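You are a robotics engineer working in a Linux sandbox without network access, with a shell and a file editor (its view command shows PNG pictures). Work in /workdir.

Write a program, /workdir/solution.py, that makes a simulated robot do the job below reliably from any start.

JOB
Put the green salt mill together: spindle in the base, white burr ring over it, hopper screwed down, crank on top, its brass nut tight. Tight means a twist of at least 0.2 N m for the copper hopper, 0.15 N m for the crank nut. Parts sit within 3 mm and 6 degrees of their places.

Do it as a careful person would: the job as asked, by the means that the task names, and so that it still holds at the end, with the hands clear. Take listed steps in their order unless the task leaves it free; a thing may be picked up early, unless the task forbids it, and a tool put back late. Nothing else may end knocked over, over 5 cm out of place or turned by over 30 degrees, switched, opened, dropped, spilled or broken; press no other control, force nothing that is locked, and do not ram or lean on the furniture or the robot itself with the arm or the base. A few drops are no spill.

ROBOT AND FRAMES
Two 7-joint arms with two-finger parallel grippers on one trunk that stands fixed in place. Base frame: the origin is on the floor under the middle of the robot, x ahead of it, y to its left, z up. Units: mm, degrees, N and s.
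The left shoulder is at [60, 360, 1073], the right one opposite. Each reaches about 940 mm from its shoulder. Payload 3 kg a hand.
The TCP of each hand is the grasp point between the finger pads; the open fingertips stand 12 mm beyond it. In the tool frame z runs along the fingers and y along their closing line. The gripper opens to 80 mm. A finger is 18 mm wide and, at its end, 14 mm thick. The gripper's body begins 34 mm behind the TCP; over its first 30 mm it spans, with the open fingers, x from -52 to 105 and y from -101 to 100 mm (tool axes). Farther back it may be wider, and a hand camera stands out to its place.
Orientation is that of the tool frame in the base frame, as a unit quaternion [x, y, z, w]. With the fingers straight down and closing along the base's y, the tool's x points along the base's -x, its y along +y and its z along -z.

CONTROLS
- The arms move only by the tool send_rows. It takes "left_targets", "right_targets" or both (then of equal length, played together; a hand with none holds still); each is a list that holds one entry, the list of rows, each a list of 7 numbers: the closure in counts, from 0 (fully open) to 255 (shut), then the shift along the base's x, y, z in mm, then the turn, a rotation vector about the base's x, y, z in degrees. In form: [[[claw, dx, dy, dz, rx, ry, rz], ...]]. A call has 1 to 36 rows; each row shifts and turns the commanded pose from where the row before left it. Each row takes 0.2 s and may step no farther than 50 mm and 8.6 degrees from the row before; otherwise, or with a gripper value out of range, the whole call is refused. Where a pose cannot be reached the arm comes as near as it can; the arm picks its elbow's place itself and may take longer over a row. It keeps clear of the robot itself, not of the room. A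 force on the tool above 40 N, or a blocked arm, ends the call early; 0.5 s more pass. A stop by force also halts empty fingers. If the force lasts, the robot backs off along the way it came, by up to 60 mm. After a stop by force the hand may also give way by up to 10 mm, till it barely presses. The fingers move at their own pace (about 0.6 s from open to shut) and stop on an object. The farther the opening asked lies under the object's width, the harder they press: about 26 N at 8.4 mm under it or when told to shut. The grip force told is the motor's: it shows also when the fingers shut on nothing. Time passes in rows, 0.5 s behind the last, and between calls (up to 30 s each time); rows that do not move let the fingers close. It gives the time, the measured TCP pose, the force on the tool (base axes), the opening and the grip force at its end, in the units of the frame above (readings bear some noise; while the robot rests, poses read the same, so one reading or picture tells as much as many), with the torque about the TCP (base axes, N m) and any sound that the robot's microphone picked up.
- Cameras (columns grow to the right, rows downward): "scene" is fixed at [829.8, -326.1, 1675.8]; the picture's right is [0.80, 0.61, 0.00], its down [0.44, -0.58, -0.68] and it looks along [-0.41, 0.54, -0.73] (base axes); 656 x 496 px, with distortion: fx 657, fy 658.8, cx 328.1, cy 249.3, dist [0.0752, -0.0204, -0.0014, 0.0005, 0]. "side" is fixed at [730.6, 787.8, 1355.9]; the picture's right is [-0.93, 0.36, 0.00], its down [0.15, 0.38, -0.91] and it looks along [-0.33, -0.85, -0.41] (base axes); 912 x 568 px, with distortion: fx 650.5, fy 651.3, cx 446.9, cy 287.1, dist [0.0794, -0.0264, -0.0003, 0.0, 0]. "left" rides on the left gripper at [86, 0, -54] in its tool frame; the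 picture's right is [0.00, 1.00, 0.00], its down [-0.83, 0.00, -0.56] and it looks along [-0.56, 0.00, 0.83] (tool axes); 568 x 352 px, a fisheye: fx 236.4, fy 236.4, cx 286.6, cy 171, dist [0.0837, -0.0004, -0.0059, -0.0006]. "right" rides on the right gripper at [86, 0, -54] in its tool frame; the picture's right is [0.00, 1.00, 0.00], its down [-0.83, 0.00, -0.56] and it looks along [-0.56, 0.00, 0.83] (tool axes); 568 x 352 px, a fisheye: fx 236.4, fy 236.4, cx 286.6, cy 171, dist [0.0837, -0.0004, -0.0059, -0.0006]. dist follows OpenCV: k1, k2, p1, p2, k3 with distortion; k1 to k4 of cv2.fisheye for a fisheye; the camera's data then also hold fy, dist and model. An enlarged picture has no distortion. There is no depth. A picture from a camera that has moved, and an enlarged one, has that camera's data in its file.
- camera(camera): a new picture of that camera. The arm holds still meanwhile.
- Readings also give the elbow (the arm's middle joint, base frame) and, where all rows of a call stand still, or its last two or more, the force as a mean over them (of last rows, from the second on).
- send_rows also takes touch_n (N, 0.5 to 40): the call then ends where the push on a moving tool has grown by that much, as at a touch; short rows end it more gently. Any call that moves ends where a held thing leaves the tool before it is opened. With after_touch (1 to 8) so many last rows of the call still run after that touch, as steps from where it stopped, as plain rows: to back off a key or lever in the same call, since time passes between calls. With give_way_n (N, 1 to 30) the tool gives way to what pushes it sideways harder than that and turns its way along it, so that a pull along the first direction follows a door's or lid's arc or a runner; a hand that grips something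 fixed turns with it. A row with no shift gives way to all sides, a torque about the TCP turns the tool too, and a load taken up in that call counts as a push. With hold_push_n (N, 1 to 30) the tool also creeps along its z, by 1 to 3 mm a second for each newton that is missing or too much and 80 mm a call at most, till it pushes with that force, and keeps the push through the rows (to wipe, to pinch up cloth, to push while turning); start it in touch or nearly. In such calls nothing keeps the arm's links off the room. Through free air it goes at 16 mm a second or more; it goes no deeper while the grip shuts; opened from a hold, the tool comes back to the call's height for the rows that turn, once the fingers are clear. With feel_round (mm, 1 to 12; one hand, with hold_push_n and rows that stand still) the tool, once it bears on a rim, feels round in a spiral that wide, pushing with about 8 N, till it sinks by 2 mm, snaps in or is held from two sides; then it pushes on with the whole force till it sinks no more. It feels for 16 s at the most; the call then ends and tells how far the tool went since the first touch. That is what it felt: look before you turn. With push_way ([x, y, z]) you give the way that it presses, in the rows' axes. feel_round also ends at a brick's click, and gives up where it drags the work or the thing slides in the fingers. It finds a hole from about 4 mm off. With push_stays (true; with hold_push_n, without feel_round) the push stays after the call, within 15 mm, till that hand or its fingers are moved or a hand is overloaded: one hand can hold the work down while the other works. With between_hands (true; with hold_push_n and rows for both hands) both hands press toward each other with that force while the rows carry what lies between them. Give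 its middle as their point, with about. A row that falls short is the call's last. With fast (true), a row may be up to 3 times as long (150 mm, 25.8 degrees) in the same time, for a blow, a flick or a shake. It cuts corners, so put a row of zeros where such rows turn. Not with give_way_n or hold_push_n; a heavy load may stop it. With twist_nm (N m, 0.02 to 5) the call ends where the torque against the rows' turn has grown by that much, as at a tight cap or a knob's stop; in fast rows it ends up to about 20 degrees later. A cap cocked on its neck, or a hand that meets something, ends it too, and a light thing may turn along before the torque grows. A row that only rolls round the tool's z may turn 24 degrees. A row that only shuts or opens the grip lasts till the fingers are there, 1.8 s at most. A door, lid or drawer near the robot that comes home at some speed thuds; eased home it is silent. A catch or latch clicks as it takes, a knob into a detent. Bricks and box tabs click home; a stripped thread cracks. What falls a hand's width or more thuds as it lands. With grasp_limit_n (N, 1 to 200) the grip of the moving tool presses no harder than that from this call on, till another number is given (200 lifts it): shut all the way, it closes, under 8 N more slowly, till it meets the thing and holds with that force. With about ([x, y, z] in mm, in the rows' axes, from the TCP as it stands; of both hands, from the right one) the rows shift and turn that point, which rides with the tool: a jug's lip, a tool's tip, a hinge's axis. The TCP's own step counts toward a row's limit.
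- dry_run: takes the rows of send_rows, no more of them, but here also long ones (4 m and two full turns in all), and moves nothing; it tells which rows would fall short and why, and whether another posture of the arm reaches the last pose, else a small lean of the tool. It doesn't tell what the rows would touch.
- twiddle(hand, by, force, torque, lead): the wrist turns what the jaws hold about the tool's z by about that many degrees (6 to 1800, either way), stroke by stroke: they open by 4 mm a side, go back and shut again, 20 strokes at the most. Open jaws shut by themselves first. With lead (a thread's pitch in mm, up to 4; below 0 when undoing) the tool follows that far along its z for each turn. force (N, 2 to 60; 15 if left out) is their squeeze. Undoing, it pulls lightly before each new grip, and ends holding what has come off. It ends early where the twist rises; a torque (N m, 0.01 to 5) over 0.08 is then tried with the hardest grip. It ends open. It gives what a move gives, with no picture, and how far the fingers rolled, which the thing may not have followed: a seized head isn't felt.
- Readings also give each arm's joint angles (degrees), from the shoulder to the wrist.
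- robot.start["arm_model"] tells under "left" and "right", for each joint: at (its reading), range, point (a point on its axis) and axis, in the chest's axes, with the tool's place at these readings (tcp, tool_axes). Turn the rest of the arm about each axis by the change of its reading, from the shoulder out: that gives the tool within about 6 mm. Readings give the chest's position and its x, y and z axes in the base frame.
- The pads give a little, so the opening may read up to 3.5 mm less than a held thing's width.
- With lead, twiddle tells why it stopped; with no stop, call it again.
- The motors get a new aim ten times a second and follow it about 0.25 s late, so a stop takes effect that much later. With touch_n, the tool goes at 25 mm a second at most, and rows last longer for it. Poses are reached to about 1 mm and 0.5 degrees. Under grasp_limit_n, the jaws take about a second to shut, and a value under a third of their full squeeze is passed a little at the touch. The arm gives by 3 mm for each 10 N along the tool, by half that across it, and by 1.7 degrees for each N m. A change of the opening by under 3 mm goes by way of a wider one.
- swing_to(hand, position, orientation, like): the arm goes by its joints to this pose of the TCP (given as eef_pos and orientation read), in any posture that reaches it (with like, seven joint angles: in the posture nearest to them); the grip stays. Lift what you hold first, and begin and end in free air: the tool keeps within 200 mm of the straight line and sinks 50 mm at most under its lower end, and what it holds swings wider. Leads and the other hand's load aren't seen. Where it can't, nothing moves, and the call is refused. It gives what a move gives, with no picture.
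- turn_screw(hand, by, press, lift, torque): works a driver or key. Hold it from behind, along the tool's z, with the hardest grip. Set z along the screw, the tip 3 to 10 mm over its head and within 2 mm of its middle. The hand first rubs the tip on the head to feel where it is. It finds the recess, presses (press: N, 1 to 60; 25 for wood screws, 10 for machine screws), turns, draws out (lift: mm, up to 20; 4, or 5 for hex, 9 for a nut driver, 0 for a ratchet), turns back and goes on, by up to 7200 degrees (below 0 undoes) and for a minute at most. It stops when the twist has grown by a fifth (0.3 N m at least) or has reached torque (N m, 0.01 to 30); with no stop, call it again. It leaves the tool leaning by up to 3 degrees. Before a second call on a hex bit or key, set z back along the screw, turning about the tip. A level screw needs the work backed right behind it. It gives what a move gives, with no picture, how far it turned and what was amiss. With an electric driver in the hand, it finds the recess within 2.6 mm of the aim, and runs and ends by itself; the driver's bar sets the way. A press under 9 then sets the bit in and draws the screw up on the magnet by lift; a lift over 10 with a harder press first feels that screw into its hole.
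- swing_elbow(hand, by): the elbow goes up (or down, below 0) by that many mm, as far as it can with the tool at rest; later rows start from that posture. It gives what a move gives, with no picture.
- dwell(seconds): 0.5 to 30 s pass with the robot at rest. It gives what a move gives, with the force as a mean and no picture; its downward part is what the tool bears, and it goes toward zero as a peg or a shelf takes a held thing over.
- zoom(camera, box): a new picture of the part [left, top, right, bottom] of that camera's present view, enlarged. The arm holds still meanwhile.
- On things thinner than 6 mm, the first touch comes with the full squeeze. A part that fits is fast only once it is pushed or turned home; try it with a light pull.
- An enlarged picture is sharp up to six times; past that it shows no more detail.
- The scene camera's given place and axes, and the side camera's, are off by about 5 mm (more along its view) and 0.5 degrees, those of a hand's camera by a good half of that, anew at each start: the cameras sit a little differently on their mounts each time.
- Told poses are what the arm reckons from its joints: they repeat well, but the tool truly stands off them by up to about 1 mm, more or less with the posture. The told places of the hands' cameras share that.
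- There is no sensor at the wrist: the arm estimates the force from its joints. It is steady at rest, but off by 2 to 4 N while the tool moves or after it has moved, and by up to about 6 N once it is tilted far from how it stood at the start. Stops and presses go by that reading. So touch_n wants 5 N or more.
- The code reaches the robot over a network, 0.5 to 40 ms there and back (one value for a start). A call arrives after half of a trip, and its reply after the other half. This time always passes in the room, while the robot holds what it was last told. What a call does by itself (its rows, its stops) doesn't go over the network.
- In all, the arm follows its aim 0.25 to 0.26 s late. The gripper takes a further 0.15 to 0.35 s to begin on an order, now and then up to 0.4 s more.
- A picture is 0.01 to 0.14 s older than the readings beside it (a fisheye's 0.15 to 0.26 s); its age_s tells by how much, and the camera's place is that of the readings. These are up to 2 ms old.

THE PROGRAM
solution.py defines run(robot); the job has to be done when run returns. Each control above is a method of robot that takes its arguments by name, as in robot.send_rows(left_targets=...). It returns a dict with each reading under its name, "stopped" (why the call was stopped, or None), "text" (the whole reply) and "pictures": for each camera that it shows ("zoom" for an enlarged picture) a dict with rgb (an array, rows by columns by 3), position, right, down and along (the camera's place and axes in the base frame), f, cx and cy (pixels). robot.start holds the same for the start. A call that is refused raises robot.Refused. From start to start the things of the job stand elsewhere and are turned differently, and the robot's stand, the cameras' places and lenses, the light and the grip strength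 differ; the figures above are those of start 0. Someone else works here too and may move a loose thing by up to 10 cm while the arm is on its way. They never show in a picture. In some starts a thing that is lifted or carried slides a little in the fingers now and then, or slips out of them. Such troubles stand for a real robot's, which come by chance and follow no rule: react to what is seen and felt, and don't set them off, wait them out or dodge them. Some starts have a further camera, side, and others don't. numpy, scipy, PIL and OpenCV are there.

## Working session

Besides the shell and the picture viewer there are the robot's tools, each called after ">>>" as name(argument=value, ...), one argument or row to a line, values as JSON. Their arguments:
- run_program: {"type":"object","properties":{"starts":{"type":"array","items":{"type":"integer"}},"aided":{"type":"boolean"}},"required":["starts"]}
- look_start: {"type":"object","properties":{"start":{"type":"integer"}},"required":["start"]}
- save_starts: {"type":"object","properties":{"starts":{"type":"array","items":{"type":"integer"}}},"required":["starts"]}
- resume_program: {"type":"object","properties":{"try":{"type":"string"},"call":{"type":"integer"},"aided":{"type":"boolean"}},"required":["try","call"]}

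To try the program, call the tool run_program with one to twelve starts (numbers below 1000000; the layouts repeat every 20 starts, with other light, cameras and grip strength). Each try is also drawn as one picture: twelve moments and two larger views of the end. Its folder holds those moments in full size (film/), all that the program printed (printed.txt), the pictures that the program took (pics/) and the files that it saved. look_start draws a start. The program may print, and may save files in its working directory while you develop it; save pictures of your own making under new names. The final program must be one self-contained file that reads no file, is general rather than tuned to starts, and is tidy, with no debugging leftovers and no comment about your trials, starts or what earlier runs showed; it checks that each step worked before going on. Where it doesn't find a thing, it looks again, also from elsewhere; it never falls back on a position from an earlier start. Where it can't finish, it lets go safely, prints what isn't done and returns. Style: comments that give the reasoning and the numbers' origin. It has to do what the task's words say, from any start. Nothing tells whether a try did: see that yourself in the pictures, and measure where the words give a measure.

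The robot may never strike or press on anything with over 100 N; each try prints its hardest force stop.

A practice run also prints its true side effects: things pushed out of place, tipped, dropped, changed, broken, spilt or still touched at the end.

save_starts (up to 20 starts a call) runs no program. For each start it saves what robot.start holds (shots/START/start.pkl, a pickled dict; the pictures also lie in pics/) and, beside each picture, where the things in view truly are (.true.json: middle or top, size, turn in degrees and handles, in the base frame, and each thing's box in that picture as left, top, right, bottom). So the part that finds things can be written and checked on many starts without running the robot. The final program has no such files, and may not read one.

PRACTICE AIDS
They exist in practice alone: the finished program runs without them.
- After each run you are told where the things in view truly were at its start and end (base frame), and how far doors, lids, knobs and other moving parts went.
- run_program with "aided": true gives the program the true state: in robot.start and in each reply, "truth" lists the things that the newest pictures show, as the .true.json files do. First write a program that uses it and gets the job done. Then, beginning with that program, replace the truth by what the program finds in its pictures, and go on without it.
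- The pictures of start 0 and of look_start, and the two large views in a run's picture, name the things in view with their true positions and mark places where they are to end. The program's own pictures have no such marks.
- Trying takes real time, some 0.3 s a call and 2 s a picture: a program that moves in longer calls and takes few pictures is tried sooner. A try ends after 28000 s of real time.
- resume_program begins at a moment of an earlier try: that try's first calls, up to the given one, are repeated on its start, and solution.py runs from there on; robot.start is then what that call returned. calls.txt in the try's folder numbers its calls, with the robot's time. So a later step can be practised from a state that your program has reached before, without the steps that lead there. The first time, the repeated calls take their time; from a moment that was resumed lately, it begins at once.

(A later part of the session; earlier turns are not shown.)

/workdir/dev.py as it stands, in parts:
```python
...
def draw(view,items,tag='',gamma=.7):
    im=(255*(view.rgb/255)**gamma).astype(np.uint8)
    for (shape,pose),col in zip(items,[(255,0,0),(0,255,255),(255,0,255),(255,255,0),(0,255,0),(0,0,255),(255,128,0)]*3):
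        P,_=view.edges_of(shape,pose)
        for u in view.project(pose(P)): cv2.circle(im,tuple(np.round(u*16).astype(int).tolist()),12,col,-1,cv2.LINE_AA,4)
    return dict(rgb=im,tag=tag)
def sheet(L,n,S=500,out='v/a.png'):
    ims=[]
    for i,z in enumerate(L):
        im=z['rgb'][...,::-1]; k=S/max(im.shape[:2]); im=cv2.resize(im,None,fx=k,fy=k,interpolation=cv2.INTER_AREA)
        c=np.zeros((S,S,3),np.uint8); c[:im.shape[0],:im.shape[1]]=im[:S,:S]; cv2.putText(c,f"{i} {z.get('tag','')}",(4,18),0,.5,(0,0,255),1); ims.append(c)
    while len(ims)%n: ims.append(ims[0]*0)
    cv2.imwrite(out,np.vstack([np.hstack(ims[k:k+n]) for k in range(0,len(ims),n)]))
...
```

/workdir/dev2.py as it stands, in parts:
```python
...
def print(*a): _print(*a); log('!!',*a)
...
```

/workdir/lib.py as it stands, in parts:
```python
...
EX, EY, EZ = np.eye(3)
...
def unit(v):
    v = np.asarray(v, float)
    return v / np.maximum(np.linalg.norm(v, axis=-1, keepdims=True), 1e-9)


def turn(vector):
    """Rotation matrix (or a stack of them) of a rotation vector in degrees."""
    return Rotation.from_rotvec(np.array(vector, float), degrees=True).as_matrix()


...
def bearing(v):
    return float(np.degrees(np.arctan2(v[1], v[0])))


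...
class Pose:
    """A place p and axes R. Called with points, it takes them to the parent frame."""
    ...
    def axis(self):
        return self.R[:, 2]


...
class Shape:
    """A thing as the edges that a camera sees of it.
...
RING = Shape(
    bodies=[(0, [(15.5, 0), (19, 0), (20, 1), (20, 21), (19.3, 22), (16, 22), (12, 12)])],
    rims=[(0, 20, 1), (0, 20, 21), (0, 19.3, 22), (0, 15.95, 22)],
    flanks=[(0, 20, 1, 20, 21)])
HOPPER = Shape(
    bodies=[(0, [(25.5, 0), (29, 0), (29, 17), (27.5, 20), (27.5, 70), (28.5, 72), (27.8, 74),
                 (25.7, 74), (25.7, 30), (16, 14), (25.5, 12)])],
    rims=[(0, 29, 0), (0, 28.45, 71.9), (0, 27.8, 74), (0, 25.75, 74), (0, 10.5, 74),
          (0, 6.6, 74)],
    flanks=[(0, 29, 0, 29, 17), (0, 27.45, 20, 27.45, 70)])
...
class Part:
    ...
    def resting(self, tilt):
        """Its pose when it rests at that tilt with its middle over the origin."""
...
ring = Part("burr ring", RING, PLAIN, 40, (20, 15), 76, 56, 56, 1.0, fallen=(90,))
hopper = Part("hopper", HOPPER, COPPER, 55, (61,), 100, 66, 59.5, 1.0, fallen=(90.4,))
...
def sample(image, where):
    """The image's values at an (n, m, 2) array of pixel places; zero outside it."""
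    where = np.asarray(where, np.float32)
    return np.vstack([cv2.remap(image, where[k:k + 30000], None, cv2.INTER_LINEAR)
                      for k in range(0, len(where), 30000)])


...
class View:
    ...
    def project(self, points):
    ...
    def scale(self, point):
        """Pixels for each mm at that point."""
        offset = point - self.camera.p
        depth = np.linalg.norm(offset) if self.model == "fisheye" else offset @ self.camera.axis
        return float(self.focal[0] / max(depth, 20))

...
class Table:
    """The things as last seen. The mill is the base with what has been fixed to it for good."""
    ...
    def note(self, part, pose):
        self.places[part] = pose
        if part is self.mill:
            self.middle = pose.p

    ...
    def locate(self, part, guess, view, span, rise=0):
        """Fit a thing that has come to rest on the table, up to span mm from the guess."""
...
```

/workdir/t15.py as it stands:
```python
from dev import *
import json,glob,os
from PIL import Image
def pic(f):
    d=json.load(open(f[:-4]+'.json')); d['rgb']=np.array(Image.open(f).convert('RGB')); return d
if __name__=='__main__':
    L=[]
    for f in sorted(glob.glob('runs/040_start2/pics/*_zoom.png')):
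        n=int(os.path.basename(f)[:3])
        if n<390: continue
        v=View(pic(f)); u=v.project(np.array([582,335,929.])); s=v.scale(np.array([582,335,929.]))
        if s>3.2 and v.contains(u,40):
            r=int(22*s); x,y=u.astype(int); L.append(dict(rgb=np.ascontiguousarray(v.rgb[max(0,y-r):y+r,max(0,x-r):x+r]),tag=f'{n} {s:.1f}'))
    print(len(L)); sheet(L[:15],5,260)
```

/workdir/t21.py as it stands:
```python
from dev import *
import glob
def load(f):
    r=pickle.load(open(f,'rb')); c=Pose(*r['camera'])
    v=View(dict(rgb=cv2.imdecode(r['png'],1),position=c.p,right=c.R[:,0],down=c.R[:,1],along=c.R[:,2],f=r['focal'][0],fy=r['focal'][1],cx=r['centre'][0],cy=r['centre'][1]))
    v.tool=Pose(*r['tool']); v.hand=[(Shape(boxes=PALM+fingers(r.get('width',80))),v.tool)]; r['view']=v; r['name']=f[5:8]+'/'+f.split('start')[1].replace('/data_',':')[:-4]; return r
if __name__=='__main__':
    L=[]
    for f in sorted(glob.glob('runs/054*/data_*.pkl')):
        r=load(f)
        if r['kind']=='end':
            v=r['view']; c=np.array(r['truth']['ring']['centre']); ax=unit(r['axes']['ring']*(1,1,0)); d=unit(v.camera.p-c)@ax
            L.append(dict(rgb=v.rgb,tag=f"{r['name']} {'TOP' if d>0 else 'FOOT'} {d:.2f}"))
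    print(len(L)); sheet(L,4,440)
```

View /workdir/v/a.png

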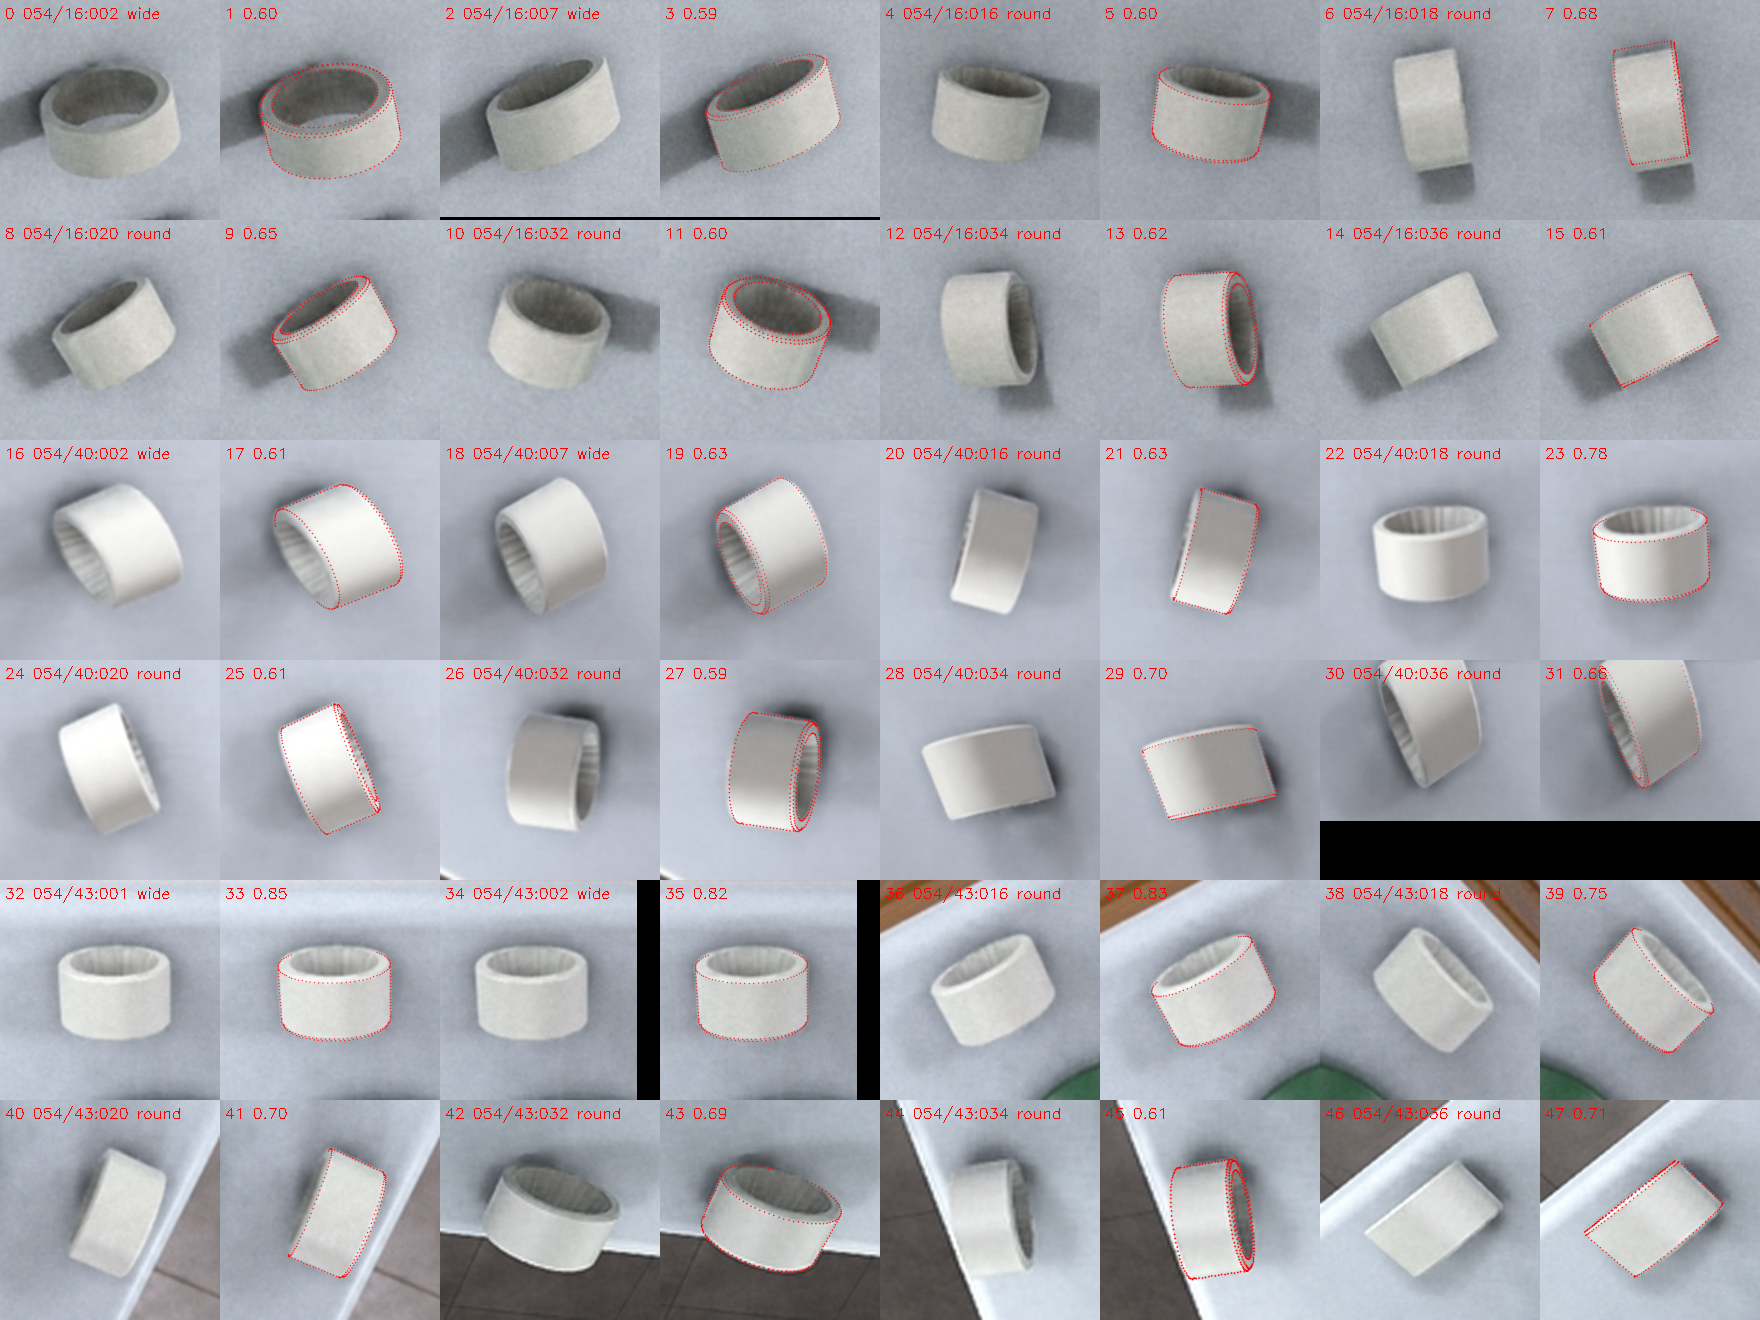

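```bash
cd /workdir && cat > t25.py <<'E'
from t23 import *
L=[]
def mk(x,v):
    top=v.top
    r1,z1,r2,rb=x[0:4]
    rims=[(0,20,22-z1),(0,r2,22),(0,rb,22),(0,20,1)]
    return Shape(bodies=RING.bodies,rims=rims,flanks=RING.flanks)
for f in sorted(glob.glob('runs/054*/data_*.pkl')):
    r=load(f)
    if r['kind']!='end': continue
    v=r['view']; c=np.array(r['truth']['ring']['centre'],float); ax=unit(r['axes']['ring']*(1,1,0)); d=unit(v.camera.p-c)@ax
    t=Table(); t.note(t.mill,Pose(r['middle'])); 
    face=ax*np.sign(d)
    g=Pose(c*(1,1,0)+EZ*t.level,turn(EZ*(bearing(face)+90)))@ring.resting(90)
    assert g.axis@face>.9
    p,s=t.locate(ring,g,v,4,rise=1)
    # radial profile on the facing end
    rs=np.arange(11,21.5,.1); a=np.radians(np.arange(0,360,3))
    P=np.stack([rs[:,None]*np.cos(a),rs[:,None]*np.sin(a),22+0*rs[:,None]*a],-1); 
    im=sample(v.tones,v.project(p(P)))
    gr=np.linalg.norm(np.diff(im,axis=0),axis=2)
    # peak radius of the bore's edge for each angle, then circle fit
    sel=(rs[:-1]>14.3)&(rs[:-1]<18.3); k=gr[sel].argmax(0); rr=rs[:-1][sel][k]+.05; w=gr[sel].max(0); w=np.minimum(w/np.median(w),1)
    A=np.c_[np.ones_like(a),np.cos(a),np.sin(a)]; m=np.zeros(3); m[0]=np.median(rr)
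    for _ in range(10):
        W=w/(1+((A@m-rr)/.2)**2); m=np.linalg.lstsq(A*W[:,None],rr*W,rcond=None)[0]
    print(r['name'],'TOP ' if d>0 else 'FOOT',f'{d:.2f} s={s:.2f} bore',np.round(m,2),'scale',round(v.scale(c),1))
    z=draw(v,[(RING,p)],r['name']+(' TOP' if d>0 else ' FOOT')); L.append(z)
sheet(L,4,440)
E
python3 t25.py
```

```text
054/16:022 FOOT -0.33 s=0.52 bore [16.43  0.13 -0.29] scale 8.4
054/16:023 FOOT -0.10 s=0.64 bore [16.15  0.08 -0.27] scale 8.1
054/16:024 TOP  0.33 s=0.70 bore [15.87 -0.02 -0.  ] scale 8.4
054/16:025 TOP  0.10 s=0.68 bore [15.55 -0.18 -0.17] scale 8.0
054/40:022 FOOT -0.32 s=0.69 bore [16.47 -0.03 -0.29] scale 8.6
054/40:023 FOOT -0.09 s=0.75 bore [16.19  0.15  0.09] scale 8.0
054/40:024 TOP  0.33 s=0.83 bore [15.95 -0.   -0.04] scale 8.6
054/40:025 TOP  0.09 s=0.76 bore [ 1.587e+01 -1.000e-02 -2.200e-01] scale 8.1
054/43:022 FOOT -0.33 s=0.51 bore [16.4  -0.11 -0.03] scale 8.4
054/43:023 FOOT -0.10 s=0.70 bore [16.16  0.14  0.05] scale 8.1
054/43:024 TOP  0.33 s=0.81 bore [15.88  0.02 -0.02] scale 8.4
054/43:025 TOP  0.11 s=0.78 bore [ 1.588e+01  1.000e-02 -1.700e-01] scale 8.2
```

View /workdir/v/a.png

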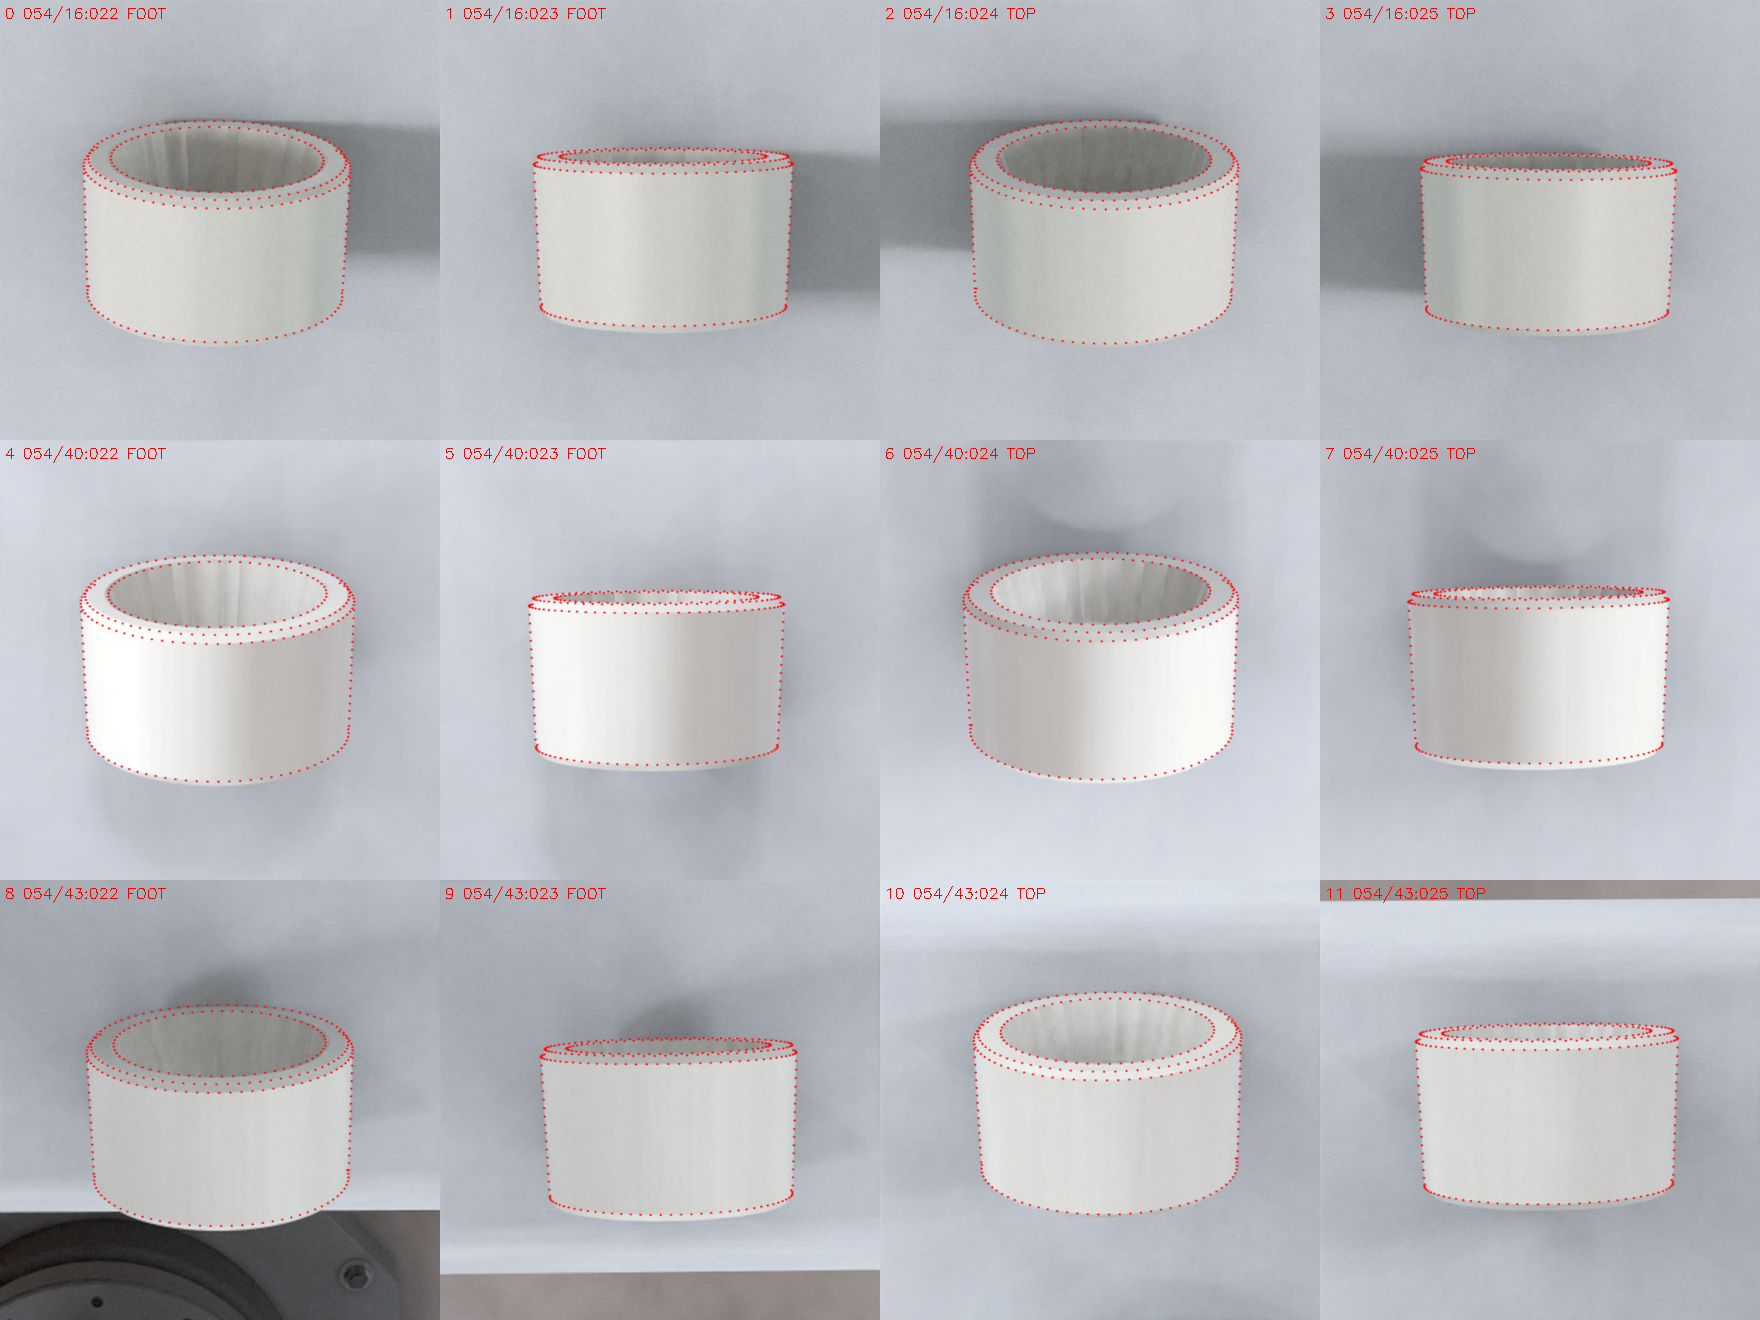

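```bash
cd /workdir && cat > t26.py <<'E'
from t23 import *
L=[]
for f in sorted(glob.glob('runs/054*/data_*.pkl')):
    r=load(f)
    if r['kind']!='close' or r['part']!='hopper' or 'start43' in f: continue
    v=r['view']; c=np.array(r['truth']['hopper']['centre'],float); ax=unit(r['axes']['hopper']*(1,1,0)); d=unit(v.camera.p-c)@ax
    t=Table(); t.note(t.mill,Pose(r['middle'])); S=[]
    for sg in 1,-1:
        g=Pose(c*(1,1,0)+EZ*t.level,turn(EZ*(bearing(ax*sg)+90)))@hopper.resting(90.4)
        S.append(t.locate(hopper,g,v,8))
    print(r['name'],f'd={d:.2f} right {S[0][1]:.2f} flipped {S[1][1]:.2f}',round(v.scale(c),1))
    p=S[0][0]; x,y=v.project(c).astype(int); k=int(60*v.scale(c))
    z=draw(v,[(HOPPER,p)],r['name']); z['rgb']=np.ascontiguousarray(z['rgb'][max(0,y-k):y+k,max(0,x-k):x+k]); L.append(z)
sheet(L,4,440)
E
python3 t26.py
```

```text
054/16:004 d=-0.02 right 0.78 flipped 0.50 2.9
054/16:009 d=-0.45 right 0.84 flipped 0.52 2.2
054/16:014 d=0.06 right 0.72 flipped 0.52 2.8
054/16:027 d=0.08 right 0.77 flipped 0.53 2.8
054/16:029 d=0.33 right 0.78 flipped 0.68 2.8
054/16:031 d=0.14 right 0.81 flipped 0.56 2.8
054/40:004 d=0.41 right 0.88 flipped 0.70 2.8
054/40:009 d=0.06 right 0.78 flipped 0.60 2.1
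054/40:014 d=0.08 right 0.75 flipped 0.57 2.8
054/40:027 d=-0.32 right 0.87 flipped 0.54 2.8
054/40:029 d=-0.14 right 0.89 flipped 0.59 2.8
054/40:031 d=0.22 right 0.76 flipped 0.62 2.8
```

View /workdir/v/a.png

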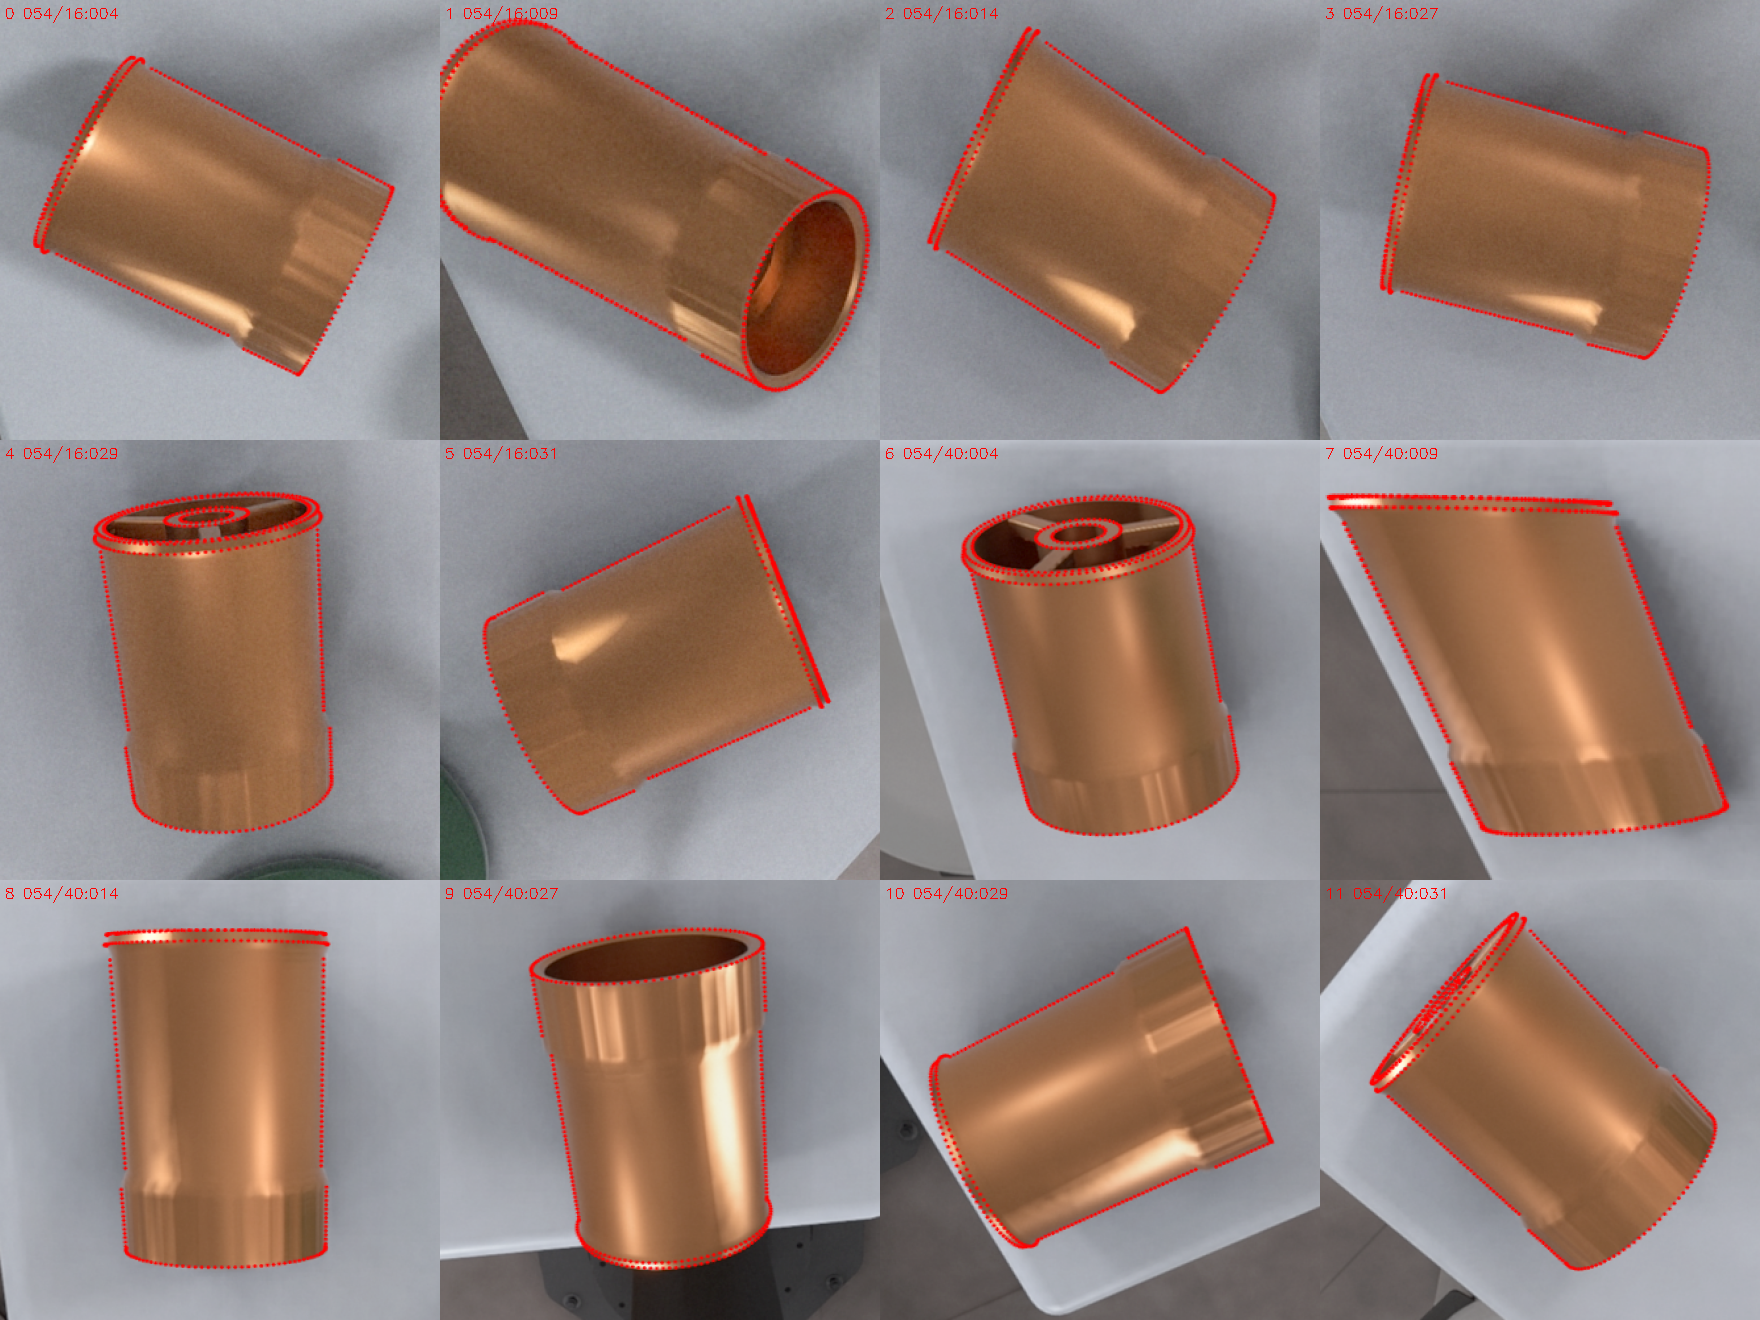

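```bash
cd /workdir && grep -n -E "!!|truth|put_down|-> " runs/054_start43/log.txt | cut -c1-230 | sed -n 1,60p; cat ed.py
```

```text
7:    [18.6] right send_rows {'touch_n': 10} -> [494.7, -75.2, 1258.4] yaw 0 tilt 0 w=80.1 gf=0.0 F=[1.8, -0.2, -0.8] Tz=0.13 | 
20:    -> right [559.3, -222.1, 936.6] yaw 60 tilt 20
28:    -> right [558.9, -223.4, 936.6] yaw 60 tilt 20
29:    [57.5] right send_rows {'touch_n': 10} -> [559.4, -222.9, 976.6] yaw 60 tilt 20 w=80.1 gf=0.1 F=[2.1, -0.1, 1.0] Tz=0.19 | 
31:    [61.7] right send_rows {'touch_n': 10} -> [559.1, -223.3, 957.3] yaw 60 tilt 20 w=55.9 gf=0.0 F=[1.5, 0.2, 0.4] Tz=0.22 | 
32:    [64.5] right send_rows {'touch_n': 7} -> [559.2, -223.4, 938.5] yaw 60 tilt 20 w=55.9 gf=0.0 F=[0.1, 1.6, 0.5] Tz=0.07 | 
33:    [65.6] right send_rows {'touch_n': 7} -> [559.0, -223.5, 935.9] yaw 60 tilt 20 w=55.9 gf=0.0 F=[1.0, 1.2, 1.0] Tz=0.04 | 
34:    [67.1] right send_rows {'grasp_limit_n': 200} -> [559.0, -223.5, 935.8] yaw 60 tilt 20 w=38.9 gf=41.1 F=[0.8, 0.9, 1.3] Tz=0.05 | 
35:    [68.2] right send_rows {'touch_n': 10} -> [559.0, -223.4, 950.8] yaw 60 tilt 20 w=38.9 gf=41.1 F=[1.6, 0.8, -0.8] Tz=0.13 | 
36:[68.2 cpu 30] put_down right
38:    truth [('ring', [560.0, -222.0, 944.0], -66.0, 0)]
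45:    [91.8] right send_rows {'touch_n': 8} -> [537.1, -50.4, 1018.9] yaw 180 tilt 56 w=38.4 gf=39.0 F=[1.2, 0.1, 1.6] Tz=0.08 | 
46:    [97.9] right send_rows {'touch_n': 8} -> [537.3, -50.3, 942.2] yaw 180 tilt 56 w=38.4 gf=38.2 F=[0.9, 1.3, 1.5] Tz=-0.1 | stopped in row 28 (right hand): the force on the tool changed by as much as was asked; the commanded 
47:    truth [('ring', [540.0, -94.0, 938.0], -90.0, 90)]
58:!! burr ring [540.0, -94.0, 938.0] 90 [-0.97  0.01  0.24]
61:    -> right [683.4, -213.3, 982.7] yaw 15 tilt 15
66:    -> right [684.2, -212.7, 982.7] yaw 15 tilt 15
67:    [127.2] right send_rows {'touch_n': 10} -> [683.8, -212.8, 1028.4] yaw 15 tilt 15 w=80.1 gf=0.2 F=[0.7, 0.2, 1.6] Tz=0.1 | 
69:    [131.6] right send_rows {'touch_n': 10} -> [684.3, -213.8, 1009.2] yaw 15 tilt 15 w=71.1 gf=0.1 F=[1.3, -0.1, 0.7] Tz=0.09 | 
70:    [137.2] right send_rows {'touch_n': 7} -> [685.2, -213.0, 984.6] yaw 15 tilt 15 w=71.1 gf=0.0 F=[0.8, -0.2, 2.2] Tz=0.14 | 
71:    [138.5] right send_rows {'touch_n': 7} -> [685.2, -213.0, 982.1] yaw 15 tilt 15 w=71.1 gf=0.1 F=[1.3, -0.7, 1.8] Tz=0.12 | 
72:    [140.0] right send_rows {'grasp_limit_n': 200} -> [685.3, -213.1, 982.1] yaw 15 tilt 15 w=55.8 gf=41.3 F=[1.6, -0.6, 1.5] Tz=0.1 | 
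73:    [141.1] right send_rows {'touch_n': 10} -> [685.3, -213.4, 996.6] yaw 15 tilt 15 w=55.8 gf=41.2 F=[2.1, 0.7, -2.9] Tz=0.05 | 
74:[141.1 cpu 41] put_down right
76:    truth [('hopper', [686.0, -213.0, 969.0], 41.0, 0)]
83:    [163.9] right send_rows {'touch_n': 8} -> [569.9, 211.7, 1023.1] yaw 210 tilt 60 w=0.0 gf=32.0 F=[-0.3, 1.0, 0.0] Tz=-0.01 | stopped in row 36 (right hand): the held thing left the tool; the commanded pose is now the measur
84:!! the hopper slipped out of the fingers
86:    [169.9] right send_rows {} -> [569.9, 211.2, 1148.5] yaw 210 tilt 60 w=13.9 gf=0.1 F=[1.4, 1.4, -1.6] Tz=0.06 | heard: thud, thud
89:    -> right [570.9, 212.4, 964.6] yaw 210 tilt -50
90:    truth [('hopper', [366.0, 370.0, 37.0], 34.0, 0)]
132:!! the hopper is nowhere to be seen
173:!! the hopper is nowhere to be seen
188:    [439.8] left send_rows {'touch_n': 10} -> [644.3, 53.9, 1258.4] yaw 0 tilt 0 w=80.1 gf=0.0 F=[-0.4, -0.9, -0.2] Tz=-0.09 | 
216:    -> left [603.4, 87.6, 933.8] yaw -90 tilt 15
224:    -> left [603.2, 87.2, 933.8] yaw -90 tilt 15
225:    [549.0] left send_rows {'touch_n': 10} -> [603.2, 87.3, 972.4] yaw -90 tilt 15 w=80.1 gf=0.0 F=[-0.4, -0.2, -0.1] Tz=0.16 | 
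226:    truth [('crank', [682.0, 17.0, 937.0], -8.0, 0), ('drawer', [725.0, 436.0, 770.0], None, None)]
228:    [553.1] left send_rows {'touch_n': 10} -> [603.4, 88.3, 952.4] yaw -90 tilt 15 w=40.0 gf=0.1 F=[0.6, -0.8, 0.2] Tz=0.15 | 
229:    [565.7] left send_rows {'touch_n': 7} -> [604.1, 88.6, 935.7] yaw -90 tilt 15 w=40.0 gf=0.1 F=[-0.9, -0.1, 0.7] Tz=0.17 | 
230:    [566.8] left send_rows {'touch_n': 7} -> [604.2, 88.7, 933.1] yaw -90 tilt 15 w=40.0 gf=0.0 F=[-0.1, -0.6, 0.6] Tz=0.14 | 
231:    [568.3] left send_rows {'grasp_limit_n': 200} -> [604.2, 88.7, 933.0] yaw -90 tilt 15 w=22.8 gf=41.3 F=[-0.4, -0.5, 0.3] Tz=0.14 | 
232:    [570.2] left send_rows {'touch_n': 10} -> [603.9, 88.6, 948.2] yaw -90 tilt 15 w=22.8 gf=40.5 F=[-0.1, -0.5, -1.4] Tz=-0.02 | 
233:[570.2 cpu 230] put_down left
235:    truth [('nut', [604.0, 88.0, 942.0], 10.0, 0), ('drawer', [725.0, -22.0, 770.0], None, None), ('drawer', [725.0, 436.0, 770.0], None, None)]
242:    [585.9] left send_rows {} -> [588.7, 194.8, 1123.7] yaw -149 tilt 49 w=0.0 gf=32.0 F=[-0.6, 1.2, -2.0] Tz=-0.06 | heard: thud / stopped in row 13 (left hand): the held thing left the tool; the commanded pose is now the mea
243:!! the nut slipped out of the fingers
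247:    truth [('spindle', [741.0, 259.0, 936.0], 163.0, 86), ('nut', [706.0, 186.0, 926.0], -35.0, 180)]
290:    -> left [592.8, 197.0, 935.3] yaw -150 tilt -30
370:    [848.4] left send_rows {'touch_n': 10} -> [444.7, 121.6, 1257.9] yaw 0 tilt 0 w=80.1 gf=0.1 F=[0.3, 0.2, -0.7] Tz=0.03 | 
434:    -> left [702.8, 187.5, 934.7] yaw -15 tilt 27
435:    truth [('drawer', [725.0, -22.0, 770.0], None, None)]
440:    -> left [708.1, 187.4, 934.7] yaw -90 tilt 27
441:    [964.7] left send_rows {'touch_n': 10} -> [708.1, 187.5, 972.4] yaw -90 tilt 27 w=80.1 gf=0.0 F=[0.3, -0.7, 1.2] Tz=0.17 | 
442:    truth [('drawer', [725.0, 436.0, 770.0], None, None)]
444:    [968.8] left send_rows {'touch_n': 10} -> [706.4, 187.4, 953.3] yaw -90 tilt 27 w=40.0 gf=0.0 F=[0.5, -1.0, 0.7] Tz=0.12 | 
445:    [971.5] left send_rows {'touch_n': 7} -> [706.1, 187.0, 937.5] yaw -90 tilt 27 w=40.0 gf=0.0 F=[-0.2, -0.1, 1.1] Tz=0.17 | 
446:    [972.6] left send_rows {'touch_n': 7} -> [706.1, 187.3, 934.3] yaw -90 tilt 27 w=40.0 gf=0.0 F=[0.0, -0.6, 0.9] Tz=0.18 | 
447:    [974.1] left send_rows {'grasp_limit_n': 200} -> [706.0, 187.3, 934.2] yaw -90 tilt 27 w=23.1 gf=41.2 F=[0.1, -0.4, 0.5] Tz=0.18 | 
448:    [975.2] left send_rows {'touch_n': 10} -> [706.0, 187.5, 949.3] yaw -90 tilt 27 w=23.1 gf=41.0 F=[-1.1, -0.5, -1.0] Tz=-0.03 | 
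449:[975.2 cpu 455] put_down left
def edit(p,*pairs):
    s=open(p).read()
    for a,b in pairs:
        if isinstance(a,tuple):
            i=s.index(a[0]); j=s.index(a[1],i) if a[1] else len(s); s=s[:i]+b+s[j:]
        else:
            assert s.count(a)==1,(p,a,s.count(a)); s=s.replace(a,b)
    open(p,'w').write(s)
```

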